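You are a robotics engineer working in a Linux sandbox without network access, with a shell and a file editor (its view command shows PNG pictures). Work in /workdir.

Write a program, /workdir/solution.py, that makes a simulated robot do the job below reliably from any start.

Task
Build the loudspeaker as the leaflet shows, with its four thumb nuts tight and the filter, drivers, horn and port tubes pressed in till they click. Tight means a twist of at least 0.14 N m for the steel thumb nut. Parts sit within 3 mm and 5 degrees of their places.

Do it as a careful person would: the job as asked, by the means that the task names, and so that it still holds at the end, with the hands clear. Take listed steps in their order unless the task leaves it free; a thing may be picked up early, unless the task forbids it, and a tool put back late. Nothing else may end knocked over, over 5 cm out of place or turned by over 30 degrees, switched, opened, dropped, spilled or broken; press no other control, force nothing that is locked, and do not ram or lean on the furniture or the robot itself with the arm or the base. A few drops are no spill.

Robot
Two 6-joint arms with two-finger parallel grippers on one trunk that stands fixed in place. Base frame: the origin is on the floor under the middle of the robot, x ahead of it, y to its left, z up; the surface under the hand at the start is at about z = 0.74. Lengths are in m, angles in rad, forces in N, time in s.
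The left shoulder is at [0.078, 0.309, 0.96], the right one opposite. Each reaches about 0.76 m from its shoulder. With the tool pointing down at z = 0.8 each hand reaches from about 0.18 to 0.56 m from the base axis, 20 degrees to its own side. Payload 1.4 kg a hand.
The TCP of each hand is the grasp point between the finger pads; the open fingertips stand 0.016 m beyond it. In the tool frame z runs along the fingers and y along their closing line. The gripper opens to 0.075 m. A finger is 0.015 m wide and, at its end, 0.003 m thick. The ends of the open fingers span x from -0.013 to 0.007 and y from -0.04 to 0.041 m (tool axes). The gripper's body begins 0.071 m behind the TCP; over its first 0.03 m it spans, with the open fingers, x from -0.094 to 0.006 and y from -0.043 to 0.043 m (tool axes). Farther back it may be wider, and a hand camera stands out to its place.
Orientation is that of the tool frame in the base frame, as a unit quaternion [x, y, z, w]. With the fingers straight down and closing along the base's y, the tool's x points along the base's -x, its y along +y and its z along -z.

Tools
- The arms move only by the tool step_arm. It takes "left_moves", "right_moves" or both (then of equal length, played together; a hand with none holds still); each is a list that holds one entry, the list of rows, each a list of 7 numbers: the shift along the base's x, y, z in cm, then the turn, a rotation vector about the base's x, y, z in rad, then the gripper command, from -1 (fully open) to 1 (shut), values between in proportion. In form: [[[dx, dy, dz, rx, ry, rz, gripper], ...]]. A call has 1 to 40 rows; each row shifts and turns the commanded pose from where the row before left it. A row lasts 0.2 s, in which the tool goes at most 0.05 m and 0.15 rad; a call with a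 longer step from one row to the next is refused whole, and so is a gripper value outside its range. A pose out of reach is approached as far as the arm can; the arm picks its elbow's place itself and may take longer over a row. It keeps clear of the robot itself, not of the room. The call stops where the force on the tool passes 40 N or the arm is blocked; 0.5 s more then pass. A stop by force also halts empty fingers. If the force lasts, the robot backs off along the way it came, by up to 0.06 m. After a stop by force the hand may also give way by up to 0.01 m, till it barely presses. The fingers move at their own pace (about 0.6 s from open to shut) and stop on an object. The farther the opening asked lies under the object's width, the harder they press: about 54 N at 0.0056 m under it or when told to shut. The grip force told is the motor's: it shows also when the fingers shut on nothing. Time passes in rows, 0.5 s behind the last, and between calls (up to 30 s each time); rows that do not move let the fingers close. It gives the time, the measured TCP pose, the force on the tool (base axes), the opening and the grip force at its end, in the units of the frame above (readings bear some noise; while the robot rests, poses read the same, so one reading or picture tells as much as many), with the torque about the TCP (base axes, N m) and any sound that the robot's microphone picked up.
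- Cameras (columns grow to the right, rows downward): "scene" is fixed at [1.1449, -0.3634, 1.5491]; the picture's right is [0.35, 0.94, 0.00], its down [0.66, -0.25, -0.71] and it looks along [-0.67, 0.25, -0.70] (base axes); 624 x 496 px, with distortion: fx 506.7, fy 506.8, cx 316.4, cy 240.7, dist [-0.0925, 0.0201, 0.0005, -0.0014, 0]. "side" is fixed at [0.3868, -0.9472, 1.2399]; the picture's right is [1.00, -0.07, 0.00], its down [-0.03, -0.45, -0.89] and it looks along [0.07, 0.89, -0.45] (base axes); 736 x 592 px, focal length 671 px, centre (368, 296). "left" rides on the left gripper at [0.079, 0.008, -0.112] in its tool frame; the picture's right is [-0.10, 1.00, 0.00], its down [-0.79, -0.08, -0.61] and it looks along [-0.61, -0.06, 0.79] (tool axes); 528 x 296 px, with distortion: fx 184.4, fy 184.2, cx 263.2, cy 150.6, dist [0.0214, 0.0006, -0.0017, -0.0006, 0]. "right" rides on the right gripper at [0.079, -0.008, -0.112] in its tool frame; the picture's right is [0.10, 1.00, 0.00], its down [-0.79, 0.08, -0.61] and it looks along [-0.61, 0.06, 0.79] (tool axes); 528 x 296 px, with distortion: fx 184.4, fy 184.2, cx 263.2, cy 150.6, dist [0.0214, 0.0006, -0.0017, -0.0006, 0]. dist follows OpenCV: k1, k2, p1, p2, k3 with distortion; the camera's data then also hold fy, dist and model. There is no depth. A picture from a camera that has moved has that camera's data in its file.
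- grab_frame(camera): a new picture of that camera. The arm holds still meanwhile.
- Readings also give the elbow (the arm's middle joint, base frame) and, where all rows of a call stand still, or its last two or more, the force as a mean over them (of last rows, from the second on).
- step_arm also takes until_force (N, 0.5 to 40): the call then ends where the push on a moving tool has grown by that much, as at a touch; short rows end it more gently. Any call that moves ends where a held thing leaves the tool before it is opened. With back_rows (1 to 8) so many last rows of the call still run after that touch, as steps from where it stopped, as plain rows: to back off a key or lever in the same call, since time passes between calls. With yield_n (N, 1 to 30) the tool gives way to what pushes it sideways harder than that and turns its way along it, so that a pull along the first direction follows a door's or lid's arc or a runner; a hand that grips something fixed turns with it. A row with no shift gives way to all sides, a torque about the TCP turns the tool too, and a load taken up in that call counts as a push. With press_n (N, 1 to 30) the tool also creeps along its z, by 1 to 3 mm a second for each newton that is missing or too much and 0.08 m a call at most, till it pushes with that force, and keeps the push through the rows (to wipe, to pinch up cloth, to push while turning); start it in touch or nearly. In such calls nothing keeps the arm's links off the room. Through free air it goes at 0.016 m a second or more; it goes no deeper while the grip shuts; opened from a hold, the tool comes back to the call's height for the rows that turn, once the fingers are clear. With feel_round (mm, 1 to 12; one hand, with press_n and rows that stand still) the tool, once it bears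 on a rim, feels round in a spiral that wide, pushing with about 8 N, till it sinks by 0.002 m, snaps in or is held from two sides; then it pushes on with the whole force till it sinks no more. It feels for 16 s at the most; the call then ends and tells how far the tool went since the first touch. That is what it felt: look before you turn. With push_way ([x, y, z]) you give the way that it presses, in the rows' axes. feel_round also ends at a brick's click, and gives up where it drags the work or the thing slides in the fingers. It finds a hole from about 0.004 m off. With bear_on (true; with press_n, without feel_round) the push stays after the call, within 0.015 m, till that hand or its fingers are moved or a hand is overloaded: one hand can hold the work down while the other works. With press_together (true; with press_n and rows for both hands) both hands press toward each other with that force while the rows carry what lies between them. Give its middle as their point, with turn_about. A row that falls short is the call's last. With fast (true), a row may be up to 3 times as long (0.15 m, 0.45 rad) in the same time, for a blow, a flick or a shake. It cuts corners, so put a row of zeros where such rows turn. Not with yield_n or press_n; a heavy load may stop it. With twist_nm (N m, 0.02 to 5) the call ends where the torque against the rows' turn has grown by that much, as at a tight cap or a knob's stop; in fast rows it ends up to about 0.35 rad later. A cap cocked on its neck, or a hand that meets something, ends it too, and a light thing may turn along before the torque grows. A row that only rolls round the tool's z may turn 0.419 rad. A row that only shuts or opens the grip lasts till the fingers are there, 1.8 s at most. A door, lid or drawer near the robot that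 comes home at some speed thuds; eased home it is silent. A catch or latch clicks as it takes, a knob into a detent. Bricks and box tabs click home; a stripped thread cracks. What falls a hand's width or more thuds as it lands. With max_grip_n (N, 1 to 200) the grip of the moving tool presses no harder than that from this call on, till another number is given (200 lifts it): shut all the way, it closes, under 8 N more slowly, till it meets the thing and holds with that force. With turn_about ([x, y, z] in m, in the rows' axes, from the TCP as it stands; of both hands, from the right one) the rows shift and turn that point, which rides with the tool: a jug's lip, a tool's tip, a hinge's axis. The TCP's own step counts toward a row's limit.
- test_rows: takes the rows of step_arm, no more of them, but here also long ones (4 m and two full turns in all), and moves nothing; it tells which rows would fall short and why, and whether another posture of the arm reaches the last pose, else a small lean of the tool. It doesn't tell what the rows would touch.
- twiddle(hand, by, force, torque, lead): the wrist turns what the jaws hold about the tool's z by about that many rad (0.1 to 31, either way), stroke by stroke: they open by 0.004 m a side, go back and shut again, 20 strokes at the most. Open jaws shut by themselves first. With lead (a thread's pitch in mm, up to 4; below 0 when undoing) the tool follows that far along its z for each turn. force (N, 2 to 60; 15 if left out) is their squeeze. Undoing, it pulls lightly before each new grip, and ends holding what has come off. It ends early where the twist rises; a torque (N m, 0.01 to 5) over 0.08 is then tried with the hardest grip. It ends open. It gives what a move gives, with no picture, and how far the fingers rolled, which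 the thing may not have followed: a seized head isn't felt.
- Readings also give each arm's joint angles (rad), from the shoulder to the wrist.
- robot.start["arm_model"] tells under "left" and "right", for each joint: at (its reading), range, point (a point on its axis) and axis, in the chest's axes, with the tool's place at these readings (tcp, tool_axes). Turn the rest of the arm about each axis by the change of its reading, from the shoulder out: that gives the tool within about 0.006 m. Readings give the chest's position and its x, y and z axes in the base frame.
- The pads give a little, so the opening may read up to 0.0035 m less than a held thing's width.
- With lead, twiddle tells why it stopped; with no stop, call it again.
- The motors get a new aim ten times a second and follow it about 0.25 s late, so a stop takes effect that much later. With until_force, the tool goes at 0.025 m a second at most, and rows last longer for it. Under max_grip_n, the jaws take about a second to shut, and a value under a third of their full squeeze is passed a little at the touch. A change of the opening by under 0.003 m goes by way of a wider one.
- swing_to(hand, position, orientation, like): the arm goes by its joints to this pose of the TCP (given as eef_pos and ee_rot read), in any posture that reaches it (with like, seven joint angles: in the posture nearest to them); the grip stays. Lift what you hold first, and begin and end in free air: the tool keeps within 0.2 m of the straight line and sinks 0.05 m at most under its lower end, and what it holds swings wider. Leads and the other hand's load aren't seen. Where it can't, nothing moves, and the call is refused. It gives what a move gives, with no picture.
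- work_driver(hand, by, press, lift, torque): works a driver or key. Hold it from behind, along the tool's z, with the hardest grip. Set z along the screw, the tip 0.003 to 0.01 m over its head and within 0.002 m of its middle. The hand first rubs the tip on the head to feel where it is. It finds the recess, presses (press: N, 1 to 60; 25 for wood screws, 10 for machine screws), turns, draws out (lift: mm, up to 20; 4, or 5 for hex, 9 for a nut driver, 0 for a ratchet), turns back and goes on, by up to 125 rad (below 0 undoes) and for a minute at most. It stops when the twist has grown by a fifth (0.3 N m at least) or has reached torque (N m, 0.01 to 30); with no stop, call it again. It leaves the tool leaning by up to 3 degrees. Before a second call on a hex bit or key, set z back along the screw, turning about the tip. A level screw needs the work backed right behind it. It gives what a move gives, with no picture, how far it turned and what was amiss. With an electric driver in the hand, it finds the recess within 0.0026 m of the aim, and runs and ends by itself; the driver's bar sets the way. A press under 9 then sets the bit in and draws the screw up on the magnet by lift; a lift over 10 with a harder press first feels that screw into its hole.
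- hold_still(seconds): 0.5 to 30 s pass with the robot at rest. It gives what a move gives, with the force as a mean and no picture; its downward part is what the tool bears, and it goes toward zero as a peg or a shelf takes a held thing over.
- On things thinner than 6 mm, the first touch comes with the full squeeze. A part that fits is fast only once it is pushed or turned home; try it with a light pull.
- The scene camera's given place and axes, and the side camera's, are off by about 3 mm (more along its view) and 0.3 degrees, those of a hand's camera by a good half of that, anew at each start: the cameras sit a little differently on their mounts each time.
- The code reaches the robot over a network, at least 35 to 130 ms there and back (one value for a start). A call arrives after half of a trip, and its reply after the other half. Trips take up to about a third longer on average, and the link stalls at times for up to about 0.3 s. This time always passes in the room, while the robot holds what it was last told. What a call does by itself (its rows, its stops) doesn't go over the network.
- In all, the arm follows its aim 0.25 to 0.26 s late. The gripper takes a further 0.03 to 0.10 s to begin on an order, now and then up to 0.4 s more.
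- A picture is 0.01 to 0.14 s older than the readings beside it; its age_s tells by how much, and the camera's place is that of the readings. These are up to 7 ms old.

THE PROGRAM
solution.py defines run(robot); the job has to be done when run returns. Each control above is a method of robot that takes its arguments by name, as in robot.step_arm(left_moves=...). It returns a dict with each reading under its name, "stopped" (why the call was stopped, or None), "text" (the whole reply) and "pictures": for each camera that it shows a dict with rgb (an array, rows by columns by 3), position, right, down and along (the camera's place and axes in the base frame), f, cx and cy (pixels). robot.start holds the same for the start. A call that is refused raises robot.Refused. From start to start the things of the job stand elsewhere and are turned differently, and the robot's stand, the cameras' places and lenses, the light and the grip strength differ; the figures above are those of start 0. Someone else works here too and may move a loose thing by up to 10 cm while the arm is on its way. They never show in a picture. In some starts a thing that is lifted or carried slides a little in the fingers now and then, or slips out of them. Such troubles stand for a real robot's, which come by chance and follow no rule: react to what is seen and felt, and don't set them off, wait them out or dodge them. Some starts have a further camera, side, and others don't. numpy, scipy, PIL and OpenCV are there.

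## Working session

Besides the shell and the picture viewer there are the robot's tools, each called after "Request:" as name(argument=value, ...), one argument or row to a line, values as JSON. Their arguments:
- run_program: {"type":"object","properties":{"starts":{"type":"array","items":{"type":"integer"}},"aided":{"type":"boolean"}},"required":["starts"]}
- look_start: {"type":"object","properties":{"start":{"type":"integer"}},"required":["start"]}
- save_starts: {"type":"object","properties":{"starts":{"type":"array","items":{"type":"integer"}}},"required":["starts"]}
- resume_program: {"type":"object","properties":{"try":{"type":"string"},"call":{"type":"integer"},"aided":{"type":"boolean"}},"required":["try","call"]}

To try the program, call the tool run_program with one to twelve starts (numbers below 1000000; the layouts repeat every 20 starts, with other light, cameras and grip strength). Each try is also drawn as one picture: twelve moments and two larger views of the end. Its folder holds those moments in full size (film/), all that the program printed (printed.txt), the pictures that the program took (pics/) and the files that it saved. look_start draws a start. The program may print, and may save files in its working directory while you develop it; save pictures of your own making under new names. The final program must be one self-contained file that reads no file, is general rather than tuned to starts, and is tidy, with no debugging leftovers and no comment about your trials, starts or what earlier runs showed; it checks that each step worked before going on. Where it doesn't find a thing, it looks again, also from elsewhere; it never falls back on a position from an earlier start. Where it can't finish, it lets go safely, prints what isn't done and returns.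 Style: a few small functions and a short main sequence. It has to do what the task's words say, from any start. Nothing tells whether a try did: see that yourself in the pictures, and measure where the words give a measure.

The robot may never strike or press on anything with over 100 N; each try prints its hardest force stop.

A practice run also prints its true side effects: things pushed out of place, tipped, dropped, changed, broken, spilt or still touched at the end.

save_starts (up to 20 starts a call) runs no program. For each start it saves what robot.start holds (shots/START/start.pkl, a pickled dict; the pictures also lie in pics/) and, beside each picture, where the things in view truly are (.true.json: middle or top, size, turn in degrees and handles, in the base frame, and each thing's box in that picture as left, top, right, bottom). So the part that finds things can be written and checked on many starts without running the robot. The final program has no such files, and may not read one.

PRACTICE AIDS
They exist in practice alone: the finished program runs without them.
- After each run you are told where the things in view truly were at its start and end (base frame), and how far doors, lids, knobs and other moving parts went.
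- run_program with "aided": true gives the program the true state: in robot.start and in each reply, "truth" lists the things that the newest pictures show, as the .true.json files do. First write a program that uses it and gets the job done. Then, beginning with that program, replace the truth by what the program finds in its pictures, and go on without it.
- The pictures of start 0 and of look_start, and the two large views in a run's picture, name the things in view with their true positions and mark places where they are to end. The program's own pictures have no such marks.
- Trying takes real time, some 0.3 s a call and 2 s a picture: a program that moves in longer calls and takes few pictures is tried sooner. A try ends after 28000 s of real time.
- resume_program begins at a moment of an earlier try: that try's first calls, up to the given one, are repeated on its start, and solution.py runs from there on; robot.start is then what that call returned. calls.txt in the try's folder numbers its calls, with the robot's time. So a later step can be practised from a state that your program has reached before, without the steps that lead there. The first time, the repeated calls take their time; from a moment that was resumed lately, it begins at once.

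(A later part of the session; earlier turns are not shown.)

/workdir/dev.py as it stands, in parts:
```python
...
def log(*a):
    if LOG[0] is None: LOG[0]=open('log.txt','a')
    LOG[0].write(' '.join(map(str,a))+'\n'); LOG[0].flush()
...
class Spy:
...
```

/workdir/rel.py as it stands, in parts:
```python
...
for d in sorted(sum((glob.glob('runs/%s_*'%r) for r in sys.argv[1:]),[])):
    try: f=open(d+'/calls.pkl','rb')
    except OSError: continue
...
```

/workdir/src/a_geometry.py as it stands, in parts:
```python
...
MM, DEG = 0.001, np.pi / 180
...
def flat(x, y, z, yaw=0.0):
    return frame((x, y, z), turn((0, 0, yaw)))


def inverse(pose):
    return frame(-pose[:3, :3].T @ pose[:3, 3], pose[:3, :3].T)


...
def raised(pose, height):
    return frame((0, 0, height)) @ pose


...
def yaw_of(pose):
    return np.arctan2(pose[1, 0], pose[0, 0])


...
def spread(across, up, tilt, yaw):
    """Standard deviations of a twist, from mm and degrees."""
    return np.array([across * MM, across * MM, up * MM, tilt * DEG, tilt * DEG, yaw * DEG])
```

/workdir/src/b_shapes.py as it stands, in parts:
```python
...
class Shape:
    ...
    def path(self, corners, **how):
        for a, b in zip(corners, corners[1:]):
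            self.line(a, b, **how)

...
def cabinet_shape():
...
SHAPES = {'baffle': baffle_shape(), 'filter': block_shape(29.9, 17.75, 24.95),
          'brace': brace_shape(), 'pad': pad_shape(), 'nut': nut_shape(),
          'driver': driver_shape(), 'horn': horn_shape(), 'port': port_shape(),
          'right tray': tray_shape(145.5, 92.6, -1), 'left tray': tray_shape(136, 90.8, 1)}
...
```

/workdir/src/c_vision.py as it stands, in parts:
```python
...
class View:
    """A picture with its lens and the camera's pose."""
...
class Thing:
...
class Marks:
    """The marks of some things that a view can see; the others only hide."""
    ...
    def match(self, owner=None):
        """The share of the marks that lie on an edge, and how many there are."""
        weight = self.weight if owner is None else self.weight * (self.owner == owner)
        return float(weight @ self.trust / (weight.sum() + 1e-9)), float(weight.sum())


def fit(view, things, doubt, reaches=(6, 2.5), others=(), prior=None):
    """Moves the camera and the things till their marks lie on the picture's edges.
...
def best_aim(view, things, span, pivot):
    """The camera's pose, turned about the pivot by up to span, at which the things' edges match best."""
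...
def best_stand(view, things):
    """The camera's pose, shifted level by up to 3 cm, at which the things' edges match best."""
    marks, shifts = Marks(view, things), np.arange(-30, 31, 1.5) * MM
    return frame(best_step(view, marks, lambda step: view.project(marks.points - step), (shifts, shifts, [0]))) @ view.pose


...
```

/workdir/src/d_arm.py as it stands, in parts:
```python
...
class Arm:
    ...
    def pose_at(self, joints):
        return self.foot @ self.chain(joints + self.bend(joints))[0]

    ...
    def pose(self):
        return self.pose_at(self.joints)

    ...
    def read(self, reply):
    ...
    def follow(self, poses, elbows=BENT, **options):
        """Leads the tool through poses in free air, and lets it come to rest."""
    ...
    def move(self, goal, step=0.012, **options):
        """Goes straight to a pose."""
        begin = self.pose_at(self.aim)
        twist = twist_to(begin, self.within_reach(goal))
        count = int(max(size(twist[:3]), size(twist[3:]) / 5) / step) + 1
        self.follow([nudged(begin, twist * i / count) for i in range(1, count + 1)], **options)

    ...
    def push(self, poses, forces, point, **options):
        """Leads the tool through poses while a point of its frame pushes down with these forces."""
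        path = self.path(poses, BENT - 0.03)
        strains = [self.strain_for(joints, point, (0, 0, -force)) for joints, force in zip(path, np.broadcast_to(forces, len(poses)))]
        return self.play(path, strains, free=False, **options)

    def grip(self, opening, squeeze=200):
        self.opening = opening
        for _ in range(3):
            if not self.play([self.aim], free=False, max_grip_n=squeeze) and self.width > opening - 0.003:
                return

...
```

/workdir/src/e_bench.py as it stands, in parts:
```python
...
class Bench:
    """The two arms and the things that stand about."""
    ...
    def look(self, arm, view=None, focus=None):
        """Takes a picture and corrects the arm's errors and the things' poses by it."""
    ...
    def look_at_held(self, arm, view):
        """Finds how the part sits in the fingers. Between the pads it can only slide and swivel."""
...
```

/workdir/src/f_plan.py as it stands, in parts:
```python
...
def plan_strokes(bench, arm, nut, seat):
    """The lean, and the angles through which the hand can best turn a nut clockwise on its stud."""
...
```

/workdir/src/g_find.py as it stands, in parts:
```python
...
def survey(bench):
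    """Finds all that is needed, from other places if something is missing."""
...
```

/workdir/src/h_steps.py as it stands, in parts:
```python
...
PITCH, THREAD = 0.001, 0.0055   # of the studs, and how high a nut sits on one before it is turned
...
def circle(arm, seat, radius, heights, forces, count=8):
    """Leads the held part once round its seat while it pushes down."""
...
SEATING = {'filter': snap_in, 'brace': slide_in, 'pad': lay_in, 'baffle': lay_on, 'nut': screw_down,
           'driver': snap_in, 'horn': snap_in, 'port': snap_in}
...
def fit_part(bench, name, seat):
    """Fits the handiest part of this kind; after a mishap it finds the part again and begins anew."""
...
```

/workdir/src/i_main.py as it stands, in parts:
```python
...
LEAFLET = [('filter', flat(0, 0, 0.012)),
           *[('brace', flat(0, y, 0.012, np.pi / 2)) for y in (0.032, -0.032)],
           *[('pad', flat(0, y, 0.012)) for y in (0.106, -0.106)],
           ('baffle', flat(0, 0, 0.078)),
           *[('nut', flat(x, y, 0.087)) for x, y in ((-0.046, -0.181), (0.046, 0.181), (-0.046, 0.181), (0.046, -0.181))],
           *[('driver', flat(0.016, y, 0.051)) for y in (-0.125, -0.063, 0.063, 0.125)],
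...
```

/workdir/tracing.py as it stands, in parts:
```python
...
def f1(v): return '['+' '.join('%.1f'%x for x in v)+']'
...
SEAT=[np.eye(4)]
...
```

```bash
cd /workdir && cat > padpics.py <<'E'
"""pad poses in the cabinet from the hand pictures of a pure run"""
from dev import *
def load(p):
    d=json.load(open(p[:-4]+'.json')); d['rgb']=np.array(Image.open(p).convert('RGB')); v=View(d)
    v.clear[203:,100:430]=0
    return v
END={l.split(';')[0].strip():[s.split() for s in l.split(';')[1:]] for l in open(sys.argv[1]) if l.strip()}
run=sys.argv[2]
for s in sys.argv[3:]:
    c=END[s][0]; cabpose=flat(int(c[1])/1e3,int(c[2])/1e3,.74,(int(c[4])+90)*DEG)
    print('start',s)
    for p in sorted(glob.glob(f'runs/{run}_start{s}/pics/*_*.png'),key=lambda p:int(os.path.basename(p).split('_')[0])):
        n=int(os.path.basename(p).split('_')[0])
        if not 120<n<300 or 'scene' in p or 'side' in p: continue
        v=load(p)
        if v.pose[2,3]<0.93: continue
        cab=Thing('cabinet',cabpose,cabinet_shape()); cab.shape.fitted=[(SHAPES[k],q) for k,q in LEAFLET[:3]]
        if len(Marks(v,[cab]).owner)<300: continue
        prior=v.pose
        v.pose=best_aim(v,[cab],0.12,v.pose[:3,3]-v.pose[:3,2]*0.08)
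        D=np.diag(np.r_[spread(15,15,4,4),spread(.01,.01,.001,.001)]**2)
        fit(v,[cab],D,(7,4)); v.pose=best_stand(v,[cab]); m=fit(v,[cab],D,(7,4,2.5))
        if m.match()[0]<.55: continue
        out=[]
        for k,q in LEAFLET[3:5]:
            pad=Thing('pad',cab.pose@q); w=copy(v)
            if len(Marks(w,[pad],[cab]).owner)<40: continue
            m2=fit(w,[cab,pad],np.diag(np.r_[spread(1,1,.3,.3),spread(.01,.01,.001,.001),spread(3,.1,.05,3)]**2),(5,3,2.5))
            if m2.match(1)[0]>.65:
                e=inverse(q)@inverse(cab.pose)@pad.pose
                out.append('%s [%.1f %.1f %.1f] %.2f/%d'%('L' if q[1,3]>0 else 'R',e[0,3]*1e3,e[1,3]*1e3,yaw_of(e)/DEG,*m2.match(1)))
        if out: print(' ',os.path.basename(p),'%.2f/%d'%m.match(),'cam',(inverse(cab.pose)@v.pose)[:3,3].round(3)*1e3,*out)
E
(timeout 550 python3 padpics.py end035.txt 035 122 125 123 124 > /tmp/p1.txt 2>&1 &) ; timeout 550 python3 padpics.py end035.txt 035 118 119 120 121 > /tmp/p2.txt 2>&1; sleep 5; cat /tmp/p1.txt /tmp/p2.txt
```

```text
start 122
  218_left.png 0.64/596 cam [-87. 227. 222.] L [-1.1 -3.5 0.1] 0.81/166
  235_left.png 0.66/583 cam [-90. 234. 222.] L [-1.0 -0.2 -0.0] 0.84/160
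  249_right.png 0.56/475 cam [  10. -201.  213.] L [-1.1 -1.3 -0.2] 0.74/18
  260_right.png 0.76/598 cam [-102. -229.  226.] L [-0.8 0.6 0.2] 0.90/19 R [0.1 -1.2 -0.1] 0.85/155
start 125
  194_left.png 0.76/583 cam [-87. 236. 225.] L [-0.1 1.8 -0.9] 0.85/161
  215_right.png 0.61/606 cam [-101. -223.  226.] L [-4.5 2.8 1.5] 0.78/22 R [-0.7 -0.9 -0.2] 0.82/159
start 123
  191_left.png 0.70/578 cam [-83. 239. 225.] L [1.3 0.3 0.3] 0.82/159
  203_right.png 0.77/600 cam [ -97. -352.  259.] L [1.4 1.0 -0.0] 0.87/16
  235_right.png 0.73/608 cam [-104. -221.  226.] L [1.7 1.3 0.2] 0.87/22 R [-0.0 -1.5 -0.6] 0.84/160
start 124
  199_left.png 0.75/564 cam [-66. 248. 228.] L [0.5 0.3 0.1] 0.80/161
  223_right.png 0.68/648 cam [-116. -207.  225.] L [0.6 2.0 -0.2] 0.87/26 R [1.5 0.2 0.1] 0.81/165
start 118
  224_left.png 0.71/586 cam [-97. 233. 227.] L [-1.1 1.1 1.2] 0.84/156
  245_right.png 0.73/597 cam [ -96. -229.  227.] L [-5.1 1.9 0.9] 0.68/20 R [1.1 -0.3 -0.1] 0.82/159
start 119
  200_left.png 0.72/592 cam [-92. 230. 220.] L [-0.2 0.3 -0.6] 0.84/163
  225_right.png 0.72/599 cam [ -99. -228.  223.] R [-0.2 -0.8 -0.6] 0.84/157
start 120
  185_left.png 0.74/589 cam [-100.  230.  224.] L [0.4 0.1 -0.3] 0.84/157
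  195_right.png 0.58/493 cam [  11. -223.  206.] L [-0.3 1.1 -0.4] 0.76/13
  212_right.png 0.75/602 cam [-105. -227.  224.] L [0.4 0.6 -0.1] 0.89/19 R [-0.2 -2.6 -0.3] 0.84/154
  229_right.png 0.79/604 cam [-104. -225.  226.] L [0.5 0.7 -0.4] 0.89/20 R [-0.1 0.5 -0.6] 0.86/155
start 121
  190_left.png 0.73/573 cam [-76. 241. 230.] L [0.3 -0.6 0.4] 0.80/161
  219_right.png 0.74/618 cam [-113. -217.  225.] L [0.3 0.3 0.6] 0.88/22 R [-0.9 -2.2 0.6] 0.83/156
```

```bash
cd /workdir && ls -la runs/*/calls.pkl 2>/dev/null | awk '{print $5,$9}' | sort -k2 | awk '{printf "%s:%dM ", $2, $1/1e6}' | sed 's/runs\///g; s/\/calls.pkl//g'; echo; cat events.py | head -30; ls runs/035_start122/film
```

```text
006_start0:8M 006_start1:8M 006_start2:7M 006_start3:3M 007_start0:7M 007_start1:8M 007_start2:10M 007_start3:10M 007_start4:10M 007_start5:7M 007_start6:7M 008_start1:21M 008_start7:21M 008_start8:21M 008_start9:21M 009_start0:11M 010_start5:6M 011_start3:3M 011_start4:20M 011_start5:16M 011_start6:9M 011_start7:20M 012_start10:18M 012_start11:12M 012_start12:18M 012_start18:10M 012_start19:18M 012_start3:25M 012_start8:18M 016_start20:12M 016_start22:12M 016_start24:11M 016_start26:6M 016_start28:11M 016_start29:11M 016_start30:5M 016_start31:9M 016_start33:9M 016_start35:9M 016_start37:11M 016_start39:13M 017_start40:4M 017_start41:4M 017_start42:4M 017_start43:4M 017_start44:4M 017_start45:4M 017_start46:4M 017_start47:4M 017_start48:4M 017_start49:4M 019_start64:18M 019_start70:17M 019_start71:20M 019_start75:18M 019_start77:19M 019_start78:18M 019_start79:22M 019_start80:21M 020_start101:18M 020_start102:19M 020_start103:17M 020_start105:20M 020_start106:19M 020_start107:18M 020_start108:20M 020_start109:19M 021_start105:2M 023_start23:8M 023_start24:9M 023_start30:9M 023_start31:9M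 023_start33:9M 023_start35:11M 023_start38:9M 023_start39:8M 024_start35:0M 025_start35:0M 026_start35:0M 027_start35:0M 028_start100:7M 028_start84:8M 028_start90:8M 028_start91:8M 028_start95:8M 028_start97:7M 028_start98:9M 028_start99:11M 029_start95:0M 030_start24:6M 030_start35:9M 030_start39:7M 030_start84:8M 030_start90:8M 030_start95:9M 030_start98:9M 030_start99:8M 031_start35:0M 032_start99:2M 033_start35:4M 034_start24:0M 
"""things that moved while no hand was near them; stops; sounds"""
import sys,glob
from dev import *
for d in sorted(glob.glob(f'runs/{sys.argv[1]}_start*')):
    C=calls(d.split('/')[1]); last=None; pos={}; out=[]; g=0
    for i,(n,k,r) in enumerate(C):
        for h in('left','right'):
            if h+'_eef_pos' in r: pos[h]=np.array(r[h+'_eef_pos']); g=max(g,r[h+'_grip_force'])
        if r.get('stopped'): out.append(f"#{i} STOP {r['stopped'][:70]}")
        if r.get('heard') and r['heard'] not in('snap','click'): out.append(f"#{i} heard {r['heard']}")
        T=r.get('truth')
        if T and last:
            for t in T:
                same=[o for o in last[0] if o['name']==t['name']]
                if len(same)<sum(o['name']==t['name'] for o in T): continue
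                o=min(same,key=lambda o:size(np.subtract(o['centre'],t['centre']))); dd=size(np.subtract(o['centre'],t['centre']))
                near=min(min(size(pos[h]-t['centre']),size(last[1][h]-o['centre'])) for h in pos)
                if dd>.004 and (near>.06 or 'cabinet' in t['name']): out.append(f"#{i} {t['name'][-10:]} {o['centre']}->{t['centre']} yaw {o['yaw']}->{t['yaw']}")
        if T: last=(T,dict(pos))
    print(d[5:],'grip',g,*out[:int(sys.argv[2]) if len(sys.argv)>2 else 6],sep='\n   ' if out else ' ')
00_0s.png
01_58s.png
02_111s.png
03_163s.png
04_259s.png
05_409s.png
06_635s.png
07_830s.png
08_1024s.png
09_1202s.png
10_1483s.png
11_1737s.png
```

```bash
cd /workdir && cat > paddrift.py <<'E'
"""true pad offset in the cabinet over the whole job (aided runs); cabinet pose from its centre and the braces/nuts"""
import glob,pickle,sys,numpy as np
def calls(p):
    f=open(p,'rb')
    while True:
        try: yield pickle.load(f)
        except EOFError: return
for p in sorted(glob.glob('runs/019_*/calls.pkl')+glob.glob('runs/020_*/calls.pkl')):
    last=None; out=[]
    for i,(n,k,r) in enumerate(calls(p)):
        T=r.get('truth')
        if not T: continue
        g=lambda n:[t for t in T if n in t['name']]
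        if not g('cabinet'): continue
        c=g('cabinet')[0]
        pads=[t for t in g('pad') if t['centre'][2]<.764 and np.hypot(*np.subtract(t['centre'],c['centre'])[:2])<.115 and t['centre'][0]>.5]
        if len(pads)<2: continue
        pads.sort(key=lambda t:-t['centre'][1])
        s=(tuple(int(round(v*1e3)) for v in c['centre'][:2]),c['yaw'],*[tuple(int(round(v*1e3)) for v in t['centre'][:2]) for t in pads])
        if s!=last: out.append((i,s))
        last=s
    print(p[5:-10],len(out))
    for i,s in out[:2]+out[2:-1][::max(len(out)//5,1)]+out[-1:]: print('    ',i,s)
E
python3 paddrift.py | head -150
```

```text
019_start64 26
     168 ((559, -70), -85.0, (551, 36), (569, -176))
     205 ((559, -70), -85.0, (551, 36), (569, -175))
     217 ((559, -70), -85.0, (551, 36), (569, -176))
     309 ((559, -70), -85.0, (552, 37), (568, -175))
     407 ((560, -70), -86.0, (554, 37), (569, -175))
     515 ((560, -70), -86.0, (553, 37), (569, -176))
     595 ((560, -70), -86.0, (553, 37), (568, -176))
     608 ((562, -71), -86.0, (555, 35), (571, -177))
019_start70 9
     168 ((562, -83), -82.0, (545, 20), (580, -188))
     169 ((562, -83), -82.0, (545, 20), (579, -188))
     249 ((562, -84), -82.0, (545, 20), (578, -188))
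     274 ((561, -83), -82.0, (545, 20), (577, -188))
     331 ((561, -83), -82.0, (545, 21), (577, -188))
     490 ((561, -83), -82.0, (546, 21), (577, -188))
     497 ((561, -83), -82.0, (545, 21), (577, -188))
     509 ((561, -83), -82.0, (545, 21), (577, -187))
     600 ((561, -83), -82.0, (545, 21), (577, -188))
019_start71 27
     187 ((554, -75), -95.0, (565, 31), (542, -181))
     197 ((554, -75), -95.0, (565, 31), (546, -180))
     198 ((554, -75), -95.0, (565, 31), (545, -181))
     530 ((554, -75), -96.0, (566, 32), (545, -180))
     588 ((554, -75), -95.0, (566, 32), (545, -180))
     652 ((554, -74), -96.0, (566, 33), (544, -179))
     780 ((554, -75), -96.0, (566, 33), (544, -179))
     1139 ((553, -75), -96.0, (566, 32), (544, -179))
019_start75 26
     171 ((556, -76), -83.0, (542, 28), (570, -181))
     172 ((556, -76), -83.0, (542, 28), (568, -182))
     186 ((556, -77), -83.0, (542, 28), (568, -182))
     355 ((556, -76), -84.0, (542, 28), (568, -182))
     493 ((556, -76), -84.0, (542, 29), (568, -182))
     544 ((556, -76), -84.0, (543, 29), (569, -182))
     608 ((556, -77), -83.0, (543, 28), (569, -182))
     653 ((556, -77), -84.0, (542, 28), (569, -182))
019_start77 50
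     214 ((554, -76), -92.0, (558, 29), (551, -183))
     219 ((554, -76), -92.0, (558, 29), (549, -183))
     221 ((554, -76), -92.0, (558, 29), (548, -183))
     444 ((553, -77), -93.0, (559, 28), (549, -184))
     513 ((553, -76), -93.0, (558, 29), (549, -183))
     571 ((554, -76), -93.0, (559, 29), (550, -183))
     643 ((553, -76), -93.0, (559, 30), (550, -183))
     920 ((552, -76), -93.0, (558, 29), (547, -183))
019_start78 23
     185 ((559, -83), -97.0, (571, 23), (547, -189))
     188 ((559, -83), -97.0, (571, 23), (546, -189))
     220 ((559, -84), -97.0, (571, 23), (547, -190))
     273 ((559, -84), -97.0, (571, 22), (546, -190))
     465 ((559, -84), -97.0, (571, 23), (545, -190))
     534 ((558, -84), -97.0, (571, 23), (545, -190))
     615 ((558, -84), -97.0, (571, 23), (545, -190))
     688 ((558, -84), -97.0, (571, 22), (544, -190))
019_start79 31
     196 ((563, -69), -95.0, (575, 37), (551, -175))
     198 ((563, -69), -95.0, (575, 37), (554, -175))
     201 ((563, -69), -95.0, (575, 37), (553, -175))
     376 ((562, -70), -95.0, (574, 36), (553, -177))
     457 ((563, -70), -96.0, (575, 36), (554, -177))
     595 ((561, -70), -95.0, (574, 36), (553, -176))
     800 ((561, -70), -95.0, (573, 36), (552, -177))
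     1250 ((562, -70), -95.0, (574, 36), (554, -177))
019_start80 15
     188 ((557, -79), -94.0, (564, 28), (549, -186))
     191 ((557, -79), -94.0, (564, 28), (548, -186))
     239 ((557, -79), -94.0, (563, 28), (548, -186))
     271 ((556, -79), -94.0, (563, 28), (547, -186))
     537 ((557, -79), -94.0, (567, 29), (548, -185))
     666 ((557, -79), -94.0, (567, 28), (548, -186))
     910 ((558, -79), -94.0, (567, 28), (548, -186))
020_start101 9
     171 ((545, -83), -90.0, (545, 23), (543, -189))
     174 ((545, -83), -90.0, (545, 23), (545, -191))
     175 ((545, -83), -90.0, (545, 23), (546, -191))
     209 ((545, -84), -90.0, (545, 22), (545, -192))
     213 ((545, -84), -90.0, (545, 22), (546, -192))
     217 ((545, -84), -90.0, (545, 22), (545, -192))
     237 ((544, -84), -90.0, (545, 22), (545, -192))
     310 ((545, -83), -90.0, (547, 22), (545, -192))
     311 ((544, -83), -90.0, (546, 22), (545, -191))
020_start102 15
     209 ((542, -75), -94.0, (551, 31), (537, -181))
     212 ((542, -75), -94.0, (551, 31), (534, -182))
     214 ((542, -75), -94.0, (551, 31), (536, -181))
     344 ((542, -76), -94.0, (551, 30), (534, -182))
     373 ((542, -76), -94.0, (551, 30), (534, -183))
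     532 ((543, -76), -94.0, (552, 29), (534, -183))
     635 ((543, -76), -94.0, (552, 29), (534, -183))
020_start103 23
     190 ((544, -77), -93.0, (551, 30), (538, -184))
     193 ((544, -77), -93.0, (551, 30), (536, -184))
     226 ((544, -78), -93.0, (550, 30), (535, -184))
     343 ((544, -77), -93.0, (551, 30), (535, -184))
     490 ((544, -77), -93.0, (551, 30), (535, -184))
     559 ((544, -77), -93.0, (550, 30), (535, -183))
     571 ((544, -77), -93.0, (550, 30), (534, -184))
     744 ((543, -78), -93.0, (550, 30), (534, -184))
020_start105 12
     184 ((543, -70), -93.0, (550, 36), (537, -177))
     187 ((543, -70), -93.0, (550, 36), (536, -177))
     221 ((543, -70), -94.0, (550, 36), (535, -177))
     257 ((542, -70), -94.0, (550, 35), (535, -177))
     507 ((542, -70), -94.0, (550, 35), (535, -177))
     568 ((543, -70), -94.0, (550, 35), (535, -177))
     793 ((543, -70), -94.0, (551, 36), (534, -177))
     855 ((543, -70), -94.0, (551, 36), (535, -177))
020_start106 31
     243 ((554, -68), -91.0, (557, 36), (552, -174))
     277 ((554, -68), -91.0, (558, 36), (554, -174))
     288 ((554, -68), -91.0, (557, 36), (554, -174))
     429 ((553, -68), -91.0, (557, 36), (553, -175))
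     447 ((554, -68), -91.0, (558, 36), (553, -175))
     490 ((554, -68), -91.0, (558, 36), (553, -174))
     617 ((554, -69), -91.0, (558, 36), (553, -175))
     796 ((554, -69), -91.0, (558, 36), (553, -175))
020_start107 34
     181 ((541, -73), -90.0, (540, 34), (541, -178))
     182 ((541, -73), -90.0, (540, 34), (541, -179))
     185 ((541, -73), -90.0, (540, 34), (543, -180))
     245 ((540, -73), -90.0, (539, 33), (540, -179))
     281 ((541, -73), -90.0, (540, 33), (540, -179))
     389 ((541, -73), -90.0, (541, 34), (541, -179))
     557 ((542, -73), -90.0, (543, 35), (542, -178))
     615 ((542, -73), -90.0, (543, 34), (542, -178))
     733 ((542, -73), -90.0, (543, 35), (542, -178))
020_start108 19
     171 ((542, -73), -90.0, (541, 34), (542, -180))
     174 ((542, -73), -90.0, (541, 34), (543, -177))
     176 ((542, -73), -90.0, (541, 34), (544, -178))
     212 ((542, -72), -90.0, (541, 35), (542, -179))
     232 ((542, -73), -90.0, (541, 35), (542, -179))
     268 ((542, -73), -90.0, (541, 34), (542, -179))
     331 ((542, -73), -90.0, (542, 34), (542, -179))
     505 ((543, -73), -90.0, (543, 34), (541, -180))
     531 ((543, -73), -90.0, (543, 34), (542, -180))
020_start109 16
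     162 ((550, -80), -90.0, (550, 26), (548, -186))
     164 ((550, -80), -90.0, (550, 26), (552, -188))
     167 ((550, -80), -90.0, (550, 26), (549, -186))
     232 ((551, -80), -90.0, (550, 26), (551, -187))
     260 ((550, -80), -90.0, (549, 26), (550, -187))
     331 ((550, -81), -90.0, (550, 25), (550, -188))
     576 ((550, -82), -90.0, (550, 25), (550, -188))
     600 ((550, -82), -90.0, (550, 24), (550, -188))
```

```bash
cd /workdir && cat > paddrift2.py <<'E'
import glob,pickle,sys,numpy as np
def calls(p):
    f=open(p,'rb')
    while True:
        try: yield pickle.load(f)
        except EOFError: return
for p in sorted(glob.glob('runs/019_*/calls.pkl')+glob.glob('runs/020_*/calls.pkl')):
    last=None; out=[]; closed=False
    L=open(p[:-9]+'log.txt').read().split('\n')
    ck=[(int(l.split('call ')[1].split()[0]),l.split()[2]) for l in L if l.startswith('== checkpoint')]
    for i,(n,k,r) in enumerate(calls(p)):
        T=r.get('truth')
        if not T: continue
        g=lambda n:[t for t in T if n in t['name']]
        if not g('cabinet'): continue
        c=g('cabinet')[0]; b=g('brace')
        pads=[t for t in g('pad') if t['centre'][2]<.764 and np.hypot(*np.subtract(t['centre'],c['centre'])[:2])<.115 and t['centre'][0]>.5]
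        if len(pads)<2: continue
        pads.sort(key=lambda t:-t['centre'][1])
        s=np.array([*c['centre'][:2],*pads[0]['centre'][:2],*pads[1]['centre'][:2]])*1e3
        step=[x for m,x in ck if m<=i][-1]
        if last is not None and int(step)>4 and np.abs(s-last[1]).max()>1.5: print(p[5:-10],'step',step,'call',last[0],'->',i,(s-last[1]).round(),'cab yaw',last[2],c['yaw'],'tilt',c['tilt'])
        last=i,s,c['yaw']
E
python3 paddrift2.py
```

```text
019_start64 step 7 call 405 -> 406 [ 1. -1.  2.  0.  1. -1.] cab yaw -85.0 -86.0 tilt 0
019_start77 step 6 call 253 -> 254 [ 0. -1.  1. -1.  3. -1.] cab yaw -92.0 -92.0 tilt 0
019_start77 step 10 call 919 -> 920 [-1.  0.  0.  0. -2.  0.] cab yaw -93.0 -93.0 tilt 0
019_start79 step 8 call 495 -> 496 [-3.  0. -4.  0. -1. -1.] cab yaw -96.0 -95.0 tilt 0
019_start80 step 8 call 536 -> 537 [0. 0. 2. 1. 0. 1.] cab yaw -94.0 -94.0 tilt 0
020_start101 step 7 call 309 -> 310 [1. 1. 2. 0. 0. 0.] cab yaw -90.0 -90.0 tilt 0
020_start106 step 6 call 276 -> 277 [0. 0. 1. 0. 2. 0.] cab yaw -91.0 -91.0 tilt 0
```

```bash
cd /workdir && for x in "019_start80 53[0-9]" "019_start64 40[2-8]" "019_start77 25[0-6]" "020_start101 3\(0[6-9]\|1[0-2]\)" "020_start106 27[3-9]" "019_start79 49[2-8]"; do set -- $x; echo "== $1"; grep -e "#$2 " runs/$1/log.txt | cut -c1-220; done; cat > paddrift3.py <<'E'
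import glob,pickle,sys,numpy as np
def calls(p):
    f=open(p,'rb')
    while True:
        try: yield pickle.load(f)
        except EOFError: return
run,a,b=sys.argv[1],int(sys.argv[2]),int(sys.argv[3])
for i,(n,k,r) in enumerate(calls(f'runs/{run}/calls.pkl')):
    if a<=i<=b and r.get('truth'):
        T=r['truth']; g=lambda n:[t for t in T if n in t['name']]
        rows=[v for kk,v in k.items() if 'moves' in kk]
        print(i,n,len(rows[0][0]) if rows else '',{a:b for a,b in k.items() if 'moves' not in a},[(t['name'][-4:],*[int(round(v*1e3)) for v in t['centre']],t['yaw']) for t in g('cabinet')+g('pad')],r.get('left_contact_force'),r.get('right_contact_force'),r.get('heard'))
E
python3 paddrift3.py 019_start80 520 545
```

```text
== 019_start80
  #530 look l 0.79/722  [-0.1 -1.1 0.9 -0.1 -0.1 -0.1] cab 0.83/255
  #530 held 0.72/24 [-0.1 0.3 -0.1 0.0 -0.8 -0.0] vs grasp [-0.1 -0.1 -0.8]
  #532 look l 0.77/722  [-0.2 -0.6 -0.2 -0.1 0.1 -0.0] cab 0.82/253
  #532 held 0.75/24 [0.0 -0.0 0.0 0.0 0.1 -0.0] vs grasp [-0.1 -0.1 -0.8]
  #534 lined [1.1 0.2 13.7] cab [0.5 1.0 13.7] T[3.1 2.5 13.0 -6.0 1.0]
    #535 r0.5 f0.5 [-0.3 0.8 8.7] T[2.2 1.4 8.0 -6.0 1.0] w20.5 F[-0.5 0.9 1.2] Mz0.00
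    #536 r0.5 f0.5 [-0.6 -0.0 8.9] T[2.2 1.4 8.0 -6.0 1.0] w20.5 F[0.4 -0.8 1.9] Mz0.04
    #537 r2.0 f1.5 [-1.7 0.4 7.1] T[1.2 0.3 6.0 -6.0 0.0] w20.5 F[7.6 -4.9 1.9] Mz0.10
    #538 r2.7 f1.5 [-1.7 0.3 6.6] T[1.2 0.3 6.0 -7.0 0.0] w20.5 F[11.0 -5.7 2.5] Mz0.04
    #539 r3.6 f1.5 [-1.9 0.7 6.1] T[1.2 0.3 6.0 7.0 0.0] w20.5 F[3.7 -4.2 3.5] Mz0.07
== 019_start64
  #406 t=921.8 step_arm {'twist_nm': 0.22} stopped=stopped in row 14 (left hand): the held thing left the tool; the commanded pose is now the measured one | stopped in row 14 (left hand): the held thing left the tool; th
    #406 stroke 6.6 [-15.2 4.7 -3.0 1.8 3.1 32.7] w0.0 F[6.7 -2.0 0.9] Mz-0.07 true z 827 yaw 77
== 019_start77
  #250 look r 0.85/292  [-0.1 -0.6 1.0 -0.0 -0.1 -0.1] cab 0.84/258
  #250 held 0.67/24 [-0.4 0.1 -0.8 0.0 1.0 -0.0] vs grasp [-0.4 -0.8 1.0]
  #252 look r 0.83/282  [0.2 0.8 0.4 -0.0 -0.1 0.1] cab 0.83/247
  #252 held 0.58/24 [0.6 0.0 0.8 -0.0 4.0 0.0] vs grasp [0.0 0.0 0.0]
  #253 lined [-0.2 0.3 12.8] cab [-0.3 -0.2 12.8] T[-0.7 0.3 11.0 2.0 5.0]
    #254 r0.5 f0.5 [-0.4 -0.1 7.0] T[-0.7 0.3 6.0 1.0 5.0] w20.3 F[1.8 0.2 1.9] Mz0.03
    #255 r0.5 f0.5 [-0.9 -0.5 6.6] T[-0.7 -0.7 6.0 2.0 5.0] w20.3 F[-4.6 -0.8 0.6] Mz0.01
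    #256 r2.0 f1.5 [-0.8 0.2 6.0] T[-0.7 0.3 6.0 2.0 0.0] w20.3 F[3.5 0.1 2.0] Mz-0.02
== 020_start101
    #306 rub [3.5 -4.6 7.2] T[5.0 -5.0 8.0 -7.0 1.0] w20.6 F[-5.2 3.1 0.4] Mz-0.05
    #307 rub [-2.3 -1.4 7.4] T[-1.0 -3.0 8.0 0.0 1.0] w20.6 F[5.2 -2.6 2.4] Mz0.07
    #308 rub [0.1 -5.5 7.3] T[2.0 -6.0 8.0 -6.0 1.0] w20.6 F[-5.6 4.3 0.9] Mz-0.03
    #309 rub [1.6 -0.9 7.7] T[3.0 -2.0 8.0 0.0 1.0] w20.6 F[10.3 -5.3 1.7] Mz0.02
    #310 rub [-3.0 -1.1 6.0] T[-0.0 -1.0 6.0 6.0 0.0] w20.7 F[-3.1 5.4 -0.6] Mz-0.47
    #311 r0.0 f-1.0 [1.4 -4.1 17.8] T[5.0 -3.0 17.0 6.0 2.0] w20.7 F[12.0 -6.4 -0.4] Mz-0.08
== 020_start106
  #274 look r 0.85/272  [0.2 0.5 0.4 -0.0 -0.1 0.1] cab 0.85/248
  #274 held 0.69/26 [-0.1 -0.0 -0.2 -0.0 -0.4 0.0] vs grasp [-0.3 -0.5 0.3]
  #274 lined [-0.7 0.4 12.3] cab [-0.3 -0.8 12.3] T[1.2 -0.8 12.0 1.0 1.0]
    #276 r0.5 f0.5 [1.1 -1.4 8.2] T[2.2 -2.8 8.0 0.0 0.0] w20.6 F[5.6 0.3 2.5] Mz0.01
    #277 rub [-1.3 1.8 6.5] T[0.2 -0.8 6.0 -7.0 0.0] w20.6 F[10.2 -1.2 0.0] Mz0.08
    #278 rub [-1.6 -2.0 5.7] T[0.2 -0.8 6.0 -1.0 0.0] w20.8 F[-3.4 0.8 0.3] Mz-0.45
    #279 rub [-2.0 0.6 5.4] T[0.2 -0.8 6.0 7.0 0.0] w20.8 F[-4.4 -1.5 1.2] Mz0.08
== 019_start79
    #492 r4.9 f1.5 [0.3 1.3 7.4] T[-1.2 0.1 6.0 3.0 0.0] w20.1 F[5.1 -4.1 3.1] Mz0.02
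    #493 r6.6 f1.5 [0.3 1.9 7.4] T[-1.2 0.1 6.0 3.0 0.0] w20.1 F[12.5 -6.5 2.1] Mz0.03
    #494 r9.0 f1.5 [0.7 2.1 7.4] T[-1.2 0.1 6.0 3.0 0.0] w20.1 F[7.8 -4.8 3.3] Mz0.01
    #495 r12.1 f1.5 [0.9 2.9 6.8] T[-1.2 0.1 6.0 2.0 0.0] w20.1 F[10.5 -5.4 3.0] Mz-0.03
  #497 look l 0.79/612  [0.1 -0.2 -0.7 -0.2 0.2 -0.0] cab 0.81/229
  #497 held 0.79/24 [0.3 0.1 0.4 0.0 -0.3 -0.0] vs grasp [-0.0 -0.4 -0.6]
520 grab_frame  {'camera': 'left'} [('inet', 557, -79, 787, -94.0), (' pad', 548, -186, 762, 85.0), (' pad', 565, 28, 762, 85.0)] None None None
521 step_arm 11 {} [('inet', 557, -79, 787, -94.0), (' pad', 548, -186, 762, 85.0), (' pad', 565, 28, 762, 85.0)] [-2.0, 0.1, -0.6] [1.1, -0.6, 0.0] None
522 grab_frame  {'camera': 'left'} [('inet', 557, -79, 787, -94.0), (' pad', 548, -186, 762, 85.0), (' pad', 565, 28, 762, 85.0)] None None None
523 step_arm 10 {} [('inet', 557, -79, 787, -94.0), (' pad', 548, -186, 762, 85.0), (' pad', 565, 28, 762, 85.0)] [1.0, -0.5, 1.2] [1.5, -0.4, 1.1] None
524 grab_frame  {'camera': 'left'} [('inet', 557, -79, 787, -94.0), (' pad', 548, -186, 762, 85.0), (' pad', 565, 28, 762, 85.0)] None None None
525 step_arm 5 {} [('inet', 557, -79, 787, -94.0), (' pad', 548, -186, 762, 85.0), (' pad', 565, 28, 762, 85.0)] [-1.4, 0.7, 0.6] [1.2, 0.7, 0.7] None
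526 grab_frame  {'camera': 'left'} [('inet', 557, -79, 787, -94.0), (' pad', 548, -186, 762, 85.0), (' pad', 565, 28, 762, 85.0)] None None None
527 step_arm 1 {'max_grip_n': 200} [('inet', 557, -79, 787, -94.0), (' pad', 548, -186, 762, 85.0), (' pad', 565, 28, 762, 85.0)] [-0.7, 1.6, -0.4] [0.4, -0.7, -0.8] None
528 step_arm 6 {} [('inet', 557, -79, 787, -94.0), (' pad', 548, -186, 762, 85.0), (' pad', 565, 28, 762, 85.0)] [-0.2, -0.2, -1.3] [0.2, 0.1, 0.9] None
529 step_arm 32 {} [('inet', 557, -79, 787, -94.0), (' pad', 548, -186, 762, 85.0), (' pad', 565, 28, 762, 85.0)] [1.6, -0.4, 0.7] [0.3, -0.4, 0.0] None
530 grab_frame  {'camera': 'left'} [('inet', 557, -79, 787, -94.0), (' pad', 548, -186, 762, 85.0), (' pad', 565, 28, 762, 85.0)] None None None
531 step_arm 2 {} [('inet', 557, -79, 787, -94.0), (' pad', 548, -186, 762, 85.0), (' pad', 565, 28, 762, 85.0)] [-3.2, 0.6, -0.3] [0.3, 0.6, -0.7] None
532 grab_frame  {'camera': 'left'} [('inet', 557, -79, 787, -94.0), (' pad', 548, -186, 762, 85.0), (' pad', 565, 28, 762, 85.0)] None None None
533 step_arm 2 {} [('inet', 557, -79, 787, -94.0), (' pad', 548, -186, 762, 85.0), (' pad', 565, 28, 762, 85.0)] [11.7, -6.7, 0.1] [2.1, 0.7, -1.5] None
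534 step_arm 2 {} [('inet', 557, -79, 787, -94.0), (' pad', 548, -186, 762, 85.0), (' pad', 565, 28, 762, 85.0)] [-3.0, 2.2, -1.8] [0.1, -0.4, 0.8] None
535 step_arm 4 {} [('inet', 557, -79, 787, -94.0), (' pad', 548, -186, 762, 85.0), (' pad', 565, 28, 762, 85.0)] [-0.5, 0.9, 1.2] [0.1, 0.0, -0.1] None
536 step_arm 4 {} [('inet', 557, -79, 787, -94.0), (' pad', 548, -186, 762, 85.0), (' pad', 565, 28, 762, 85.0)] [0.4, -0.8, 1.9] [-0.2, 0.1, 0.7] None
537 step_arm 9 {} [('inet', 557, -79, 787, -94.0), (' pad', 548, -185, 762, 85.0), (' pad', 567, 29, 762, 85.0)] [7.6, -4.9, 1.9] [0.8, -0.3, 0.0] None
538 step_arm 10 {} [('inet', 557, -79, 787, -94.0), (' pad', 548, -185, 762, 85.0), (' pad', 567, 29, 762, 85.0)] [11.0, -5.7, 2.5] [1.2, -0.1, -0.4] None
539 step_arm 11 {} [('inet', 557, -79, 787, -94.0), (' pad', 548, -185, 762, 85.0), (' pad', 567, 29, 762, 85.0)] [3.7, -4.2, 3.5] [0.1, -0.5, -0.7] None
540 step_arm 23 {'twist_nm': 0.22} [('inet', 557, -79, 787, -94.0), (' pad', 548, -185, 762, 85.0), (' pad', 567, 29, 762, 85.0)] [6.0, -1.2, 2.9] [0.6, -0.4, 0.2] None
541 step_arm 1 {'max_grip_n': 200} [('inet', 557, -79, 787, -94.0), (' pad', 548, -185, 762, 85.0), (' pad', 567, 29, 762, 85.0)] [-1.5, -0.5, -0.6] [0.1, -1.0, 0.8] None
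542 step_arm 23 {} [('inet', 557, -79, 787, -94.0), (' pad', 548, -185, 762, 85.0), (' pad', 567, 29, 762, 85.0)] [-2.8, 1.3, -0.3] [1.1, -0.5, -0.9] None
543 step_arm 1 {'max_grip_n': 200} [('inet', 557, -79, 787, -94.0), (' pad', 548, -185, 762, 85.0), (' pad', 567, 29, 762, 85.0)] [-1.8, 2.0, 0.7] [0.7, -0.8, -0.2] None
544 step_arm 23 {'twist_nm': 0.22} [('inet', 557, -79, 787, -94.0), (' pad', 548, -185, 762, 85.0), (' pad', 567, 29, 762, 85.0)] [-10.4, 1.9, 0.8] [0.5, 0.3, 0.7] None
545 step_arm 1 {'max_grip_n': 200} [('inet', 557, -79, 787, -94.0), (' pad', 548, -185, 762, 85.0), (' pad', 567, 29, 762, 85.0)] [-11.1, 2.6, -2.3] [0.8, -1.2, -0.4] None
```

```bash
cd /workdir && cat > exp3.py <<'E'
"""does the way that a nut is dropped on its stud change how much the pads jump?"""
import tracing,dev
from tracing import *
class Done(Exception): pass
def state(b):
    T=b.robot.truth; g=lambda n:[t for t in T if n in t['name']]
    pads=sorted(g('pad'),key=lambda t:-t['centre'][1]); c=g('cabinet')
    nut=[t for t in g('nut') if t['centre'][2]>.82]
    row=lambda L,k:[[*(np.array(t['centre'])*1e3).round(),t['yaw'],t['tilt']] for t in L][:k]+[[np.nan]*5]*(k-len(L[:k]))
    return np.array(row(c,1)+row(pads,2)+row(nut,1),float)
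def trials(b,arm,seat):
    rng=np.random.default_rng(b.robot.n); nut=arm.held; place=SEAT[0]; out=[]
    stud=b.cabinet.pose@place
    lean,(first,*_,last)=plan_strokes(b,arm,nut,stud)
    mid=float(np.clip(0,last,first)); log('angles',first/DEG,last/DEG,mid/DEG,'lean',lean)
    for block in range(12):
        variant=[0,1,3,2][block%4] if block//4%2==0 else [2,3,1,0][block%4]
        angle,squeeze=(first,mid)[variant//2],(200,6)[variant%2]
        arm.grip(0); arm.move(raised(arm.pose_at(arm.aim),0.006))
        now=yaw_of(inverse(stud)@arm.pose@arm.hold)
        arm.follow([stud@flat(0,0,.02,a)@inverse(arm.hold) for a in np.linspace(now,angle,int(abs(now-angle)/.12)+2)])
        v=b.look(arm); b.look_at_held(arm,v); stud=b.cabinet.pose@place
        arm.move(stud@flat(0,0,.013,angle)@inverse(arm.hold))
        arm.grip(0,squeeze)
        for trial in range(4):
            off=rng.normal(size=2)*.0007; spot=stud@flat(*off,0,angle)
            arm.move(raised(spot,.012)@inverse(arm.hold))
            S=[state(b)]
            circle(arm,spot,.0005,(.009,THREAD),(.5,.5),4); S.append(state(b))
            if not S[-1][3,2]<840:
                phases=np.linspace(0,np.pi,14); loop=.0035*np.sin(phases)[:,None]*np.c_[np.cos(3*phases),np.sin(3*phases)]
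                arm.push([spot@flat(*p,THREAD)@inverse(arm.hold) for p in loop],1,arm.hold[:3,3])
            S.append(state(b))
            circle(arm,spot,0,(.012,.016),(-1,-1),3); S.append(state(b))
            S=np.array(S); out.append((variant,block,b.robot.n,S)); pickle.dump(out,open('trials.pkl','wb'))
            log('TRIAL v%d'%variant,n(),'nut',*[f1(s[3,[0,1,2,4]]) for s in S],'moves',*[f1((S[i+1]-S[i])[:3,:2].ravel()) for i in range(3)])
    raise Done
def go(robot,stud):
    try:
        b=Bench(Spy(robot)); dev.survey(b)
        for step in LEAFLET[:6]: dev.fit_part(b,*step)
        SEATING['nut']=trials
        dev.fit_part(b,*LEAFLET[stud])
    except Done: pass
    except Exception: log('CRASH',traceback.format_exc()); print('CRASH',traceback.format_exc()[-300:])
E
cat > solution.py <<'E'
import os,sys
sys.path.insert(0,'/workdir')
import exp3
def run(robot):
    exp3.go(robot,{122:8,125:7,77:6,101:7,106:6,80:9}[int(os.getcwd().split('start')[-1])])
E
cat dev_solution.py; sed -n 1,60p mock.py
```

```text
import sys; sys.path.insert(0,'/workdir')
from tracing import traced as run
"""kinematic stand-in: follows rows exactly, blank pictures; reports least clearance along paths"""
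import sys,os
from tracing import *
from lib_dev import load,truth
class Mock:
    Refused=ValueError
    def __init__(s,k):
        s.start=load(k); s.start['truth']=truth(k); s.state={a:b for a,b in s.start.items() if a not in('pictures','truth','arm_model')}; s.state['text']=''
        s.arms={h:Arm(s,h,Belief()) for h in('left','right')}; s.worst={}; s.strokes=0
        for a in s.arms.values(): a.errors[:]=0; a.cmd=a.chain(a.joints)[0]
    def grab_frame(s,camera):
        p=dict(s.start['pictures'][camera]); p['rgb']=p['rgb']*0+100; return {'pictures':{camera:p},'text':''}
    def step_arm(s,left_moves=None,right_moves=None,**k):
        heard=None
        for h,m in(('left',left_moves),('right',right_moves)):
            if not m: continue
            a=s.arms[h]; me=getattr(B[0],h); assert len(m[0])<=40
            s.state[h+'_moment']=[0,0,.4 if me.held and me.held.turns>5.8 else 0]
            for r in m[0]:
                a.cmd=nudged(a.cmd,np.r_[np.array(r[:3])/100,r[3:6]]); a.joints,ok=a.approach(a.cmd,a.joints,.3); s.low=min(getattr(s,'low',9),a.joints[2]); s.state['clock']+=.2
                w=(1-r[6])/2*OPEN; w=max(w,KINDS[B[0].focus.name].width*MM) if w==0 else w
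                if size(r[:3])>.4 or size(r[3:6])>.06:
                    g=B[0].room(me.pose_at(a.joints),w,getattr(B[0],'focus',None))
                    if g<-.001: s.worst[B[0].robot.n+1]=min(g,s.worst.get(B[0].robot.n+1,0))
            q=a.joints-me.slack-me.strain; P=a.chain(q)[0]; s.state['clock']+=.6
            s.state.update({h+'_joint angles':np.insert(q,2,0),h+'_eef_pos':P[:3,3],h+'_ee_rot':Rotation.from_matrix(P[:3,:3]).as_quat(),h+'_gripper_width':w})
            if me.held and me.held.name not in('nut','pad') and size((inverse(B[0].cabinet.pose@SEAT[0])@me.pose_at(q)@me.hold)[:3,3])<.002: heard='snap' if me.held.name not in('brace','baffle') else None
        return dict(s.state,stopped=None,heard=heard)
D='/tmp/mock'+sys.argv[1]; os.makedirs(D,exist_ok=True); os.chdir(D)
if os.path.exists('log.txt'): os.remove('log.txt')
Bench.look=lambda b,a,v=None,focus=None:None; Bench.sight=lambda *a:None; Bench.look_at_held=lambda *a:0; Arm.find_fingers=lambda *a:0; _o=dev.onto_stud; dev.onto_stud=lambda a,s,g:_o(a,s,g) or True
for k in map(int,sys.argv[1:]):
    m=Mock(k); spy=Spy(m); b=Bench(spy); from_truth(b,truth(k)); c=b.named('cabinet')[0]; b.cabinet.pose=c.pose; b.forget(c); b.put(b.cabinet,ROUGH); b.stand=raised(b.named('baffle')[0].pose,-.016)
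    for arm in b.arms[::-1]:
        b.use(arm); arm.travel(flat(*arm.pivots[0, :2], 0, -arm.outward * np.pi / 3) @ grip_pose((0.24, 0, 0.98), 0, 0))
    for arm,pose in lookouts(b): b.use(arm); arm.travel(pose)
    if m.worst: print(k,'survey',m.worst)
    for name,seat in LEAFLET:
        m.worst={}
        try: dev.fit_part(b,name,seat)
        except Trouble as e: print(k,name,e); traceback.print_exc(limit=-4); break
        if m.worst: print(k,name,{a:round(v*1e3) for a,v in m.worst.items()})
    dev.withdraw(b)
    print(k,'calls',spy.n,'clock %.0f'%m.state['clock'],'least elbow %.2f'%m.low)
```

```bash
cd /workdir && sed 's/^for k in map(int,sys.argv\[1:\]):/import exp3; SEATING["nut"]=exp3.trials\nfor k in map(int,sys.argv[1:]):/' mock.py > /tmp/mock3.py && PYTHONPATH=/workdir timeout 300 python3 /tmp/mock3.py 2 2>&1 | tail -12; grep -c TRIAL /tmp/mock2/log.txt; grep -e TRIAL -e angles /tmp/mock2/log.txt | head -3 | cut -c1-250; grep TRACE -A8 /tmp/mock2/log.txt | head -20
```

```text
Traceback (most recent call last):
  File "/tmp/mock3.py", line 3, in <module>
    from tracing import *
  File "/workdir/tracing.py", line 2, in <module>
    import dev
  File "/workdir/dev.py", line 4, in <module>
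    for _f in sorted(glob.glob('/workdir/src/*.py')): exec(compile(open(_f).read(),_f,'exec'))
                                                      ~~~~^^^^^^^^^^^^^^^^^^^^^^^^^^^^^^^^^^^^
  File "/workdir/src/a_geometry.py", line 12, in <module>
    import cv2
ModuleNotFoundError: No module named 'cv2'
0
```

```bash
cd /workdir && echo $PYTHONPATH; cp /tmp/mock3.py mock3.py; timeout 300 python3 mock3.py 2 2>&1 | tail -12; grep -c TRIAL /tmp/mock2/log.txt; grep -e TRIAL -e angles /tmp/mock2/log.txt | head -3 | cut -c1-250; grep TRACE -A8 /tmp/mock2/log.txt | head -20
```

```text
    ~~~~~~~~~^^^^^^^^^^^^^^^^^^^
  File "/workdir/src/h_steps.py", line 353, in move_part
    set_in(bench, plan, seat) if spot is None else set_down(bench, plan.arm, spot @ plan.spin)
    ~~~~~~^^^^^^^^^^^^^^^^^^^
  File "/workdir/tracing.py", line 25, in w
    r=fn(*a,**k)
  File "/workdir/src/h_steps.py", line 295, in set_in
    if SEATING[part.name](bench, arm, cabinet.pose @ seat @ spin):
       ~~~~~~~~~~~~~~~~~~^^^^^^^^^^^^^^^^^^^^^^^^^^^^^^^^^^^^^^^^
  File "/workdir/exp3.py", line 37, in trials
    raise Done
exp3.Done
48
angles 100.37664224278764 -79.62335775721236 0.0 lean 12
TRIAL v0 #153 nut [nan nan nan nan] [nan nan nan nan] [nan nan nan nan] [nan nan nan nan] moves [0.0 0.0 0.0 0.0 0.0 0.0] [0.0 0.0 0.0 0.0 0.0 0.0] [0.0 0.0 0.0 0.0 0.0 0.0]
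TRIAL v0 #157 nut [nan nan nan nan] [nan nan nan nan] [nan nan nan nan] [nan nan nan nan] moves [0.0 0.0 0.0 0.0 0.0 0.0] [0.0 0.0 0.0 0.0 0.0 0.0] [0.0 0.0 0.0 0.0 0.0 0.0]
```

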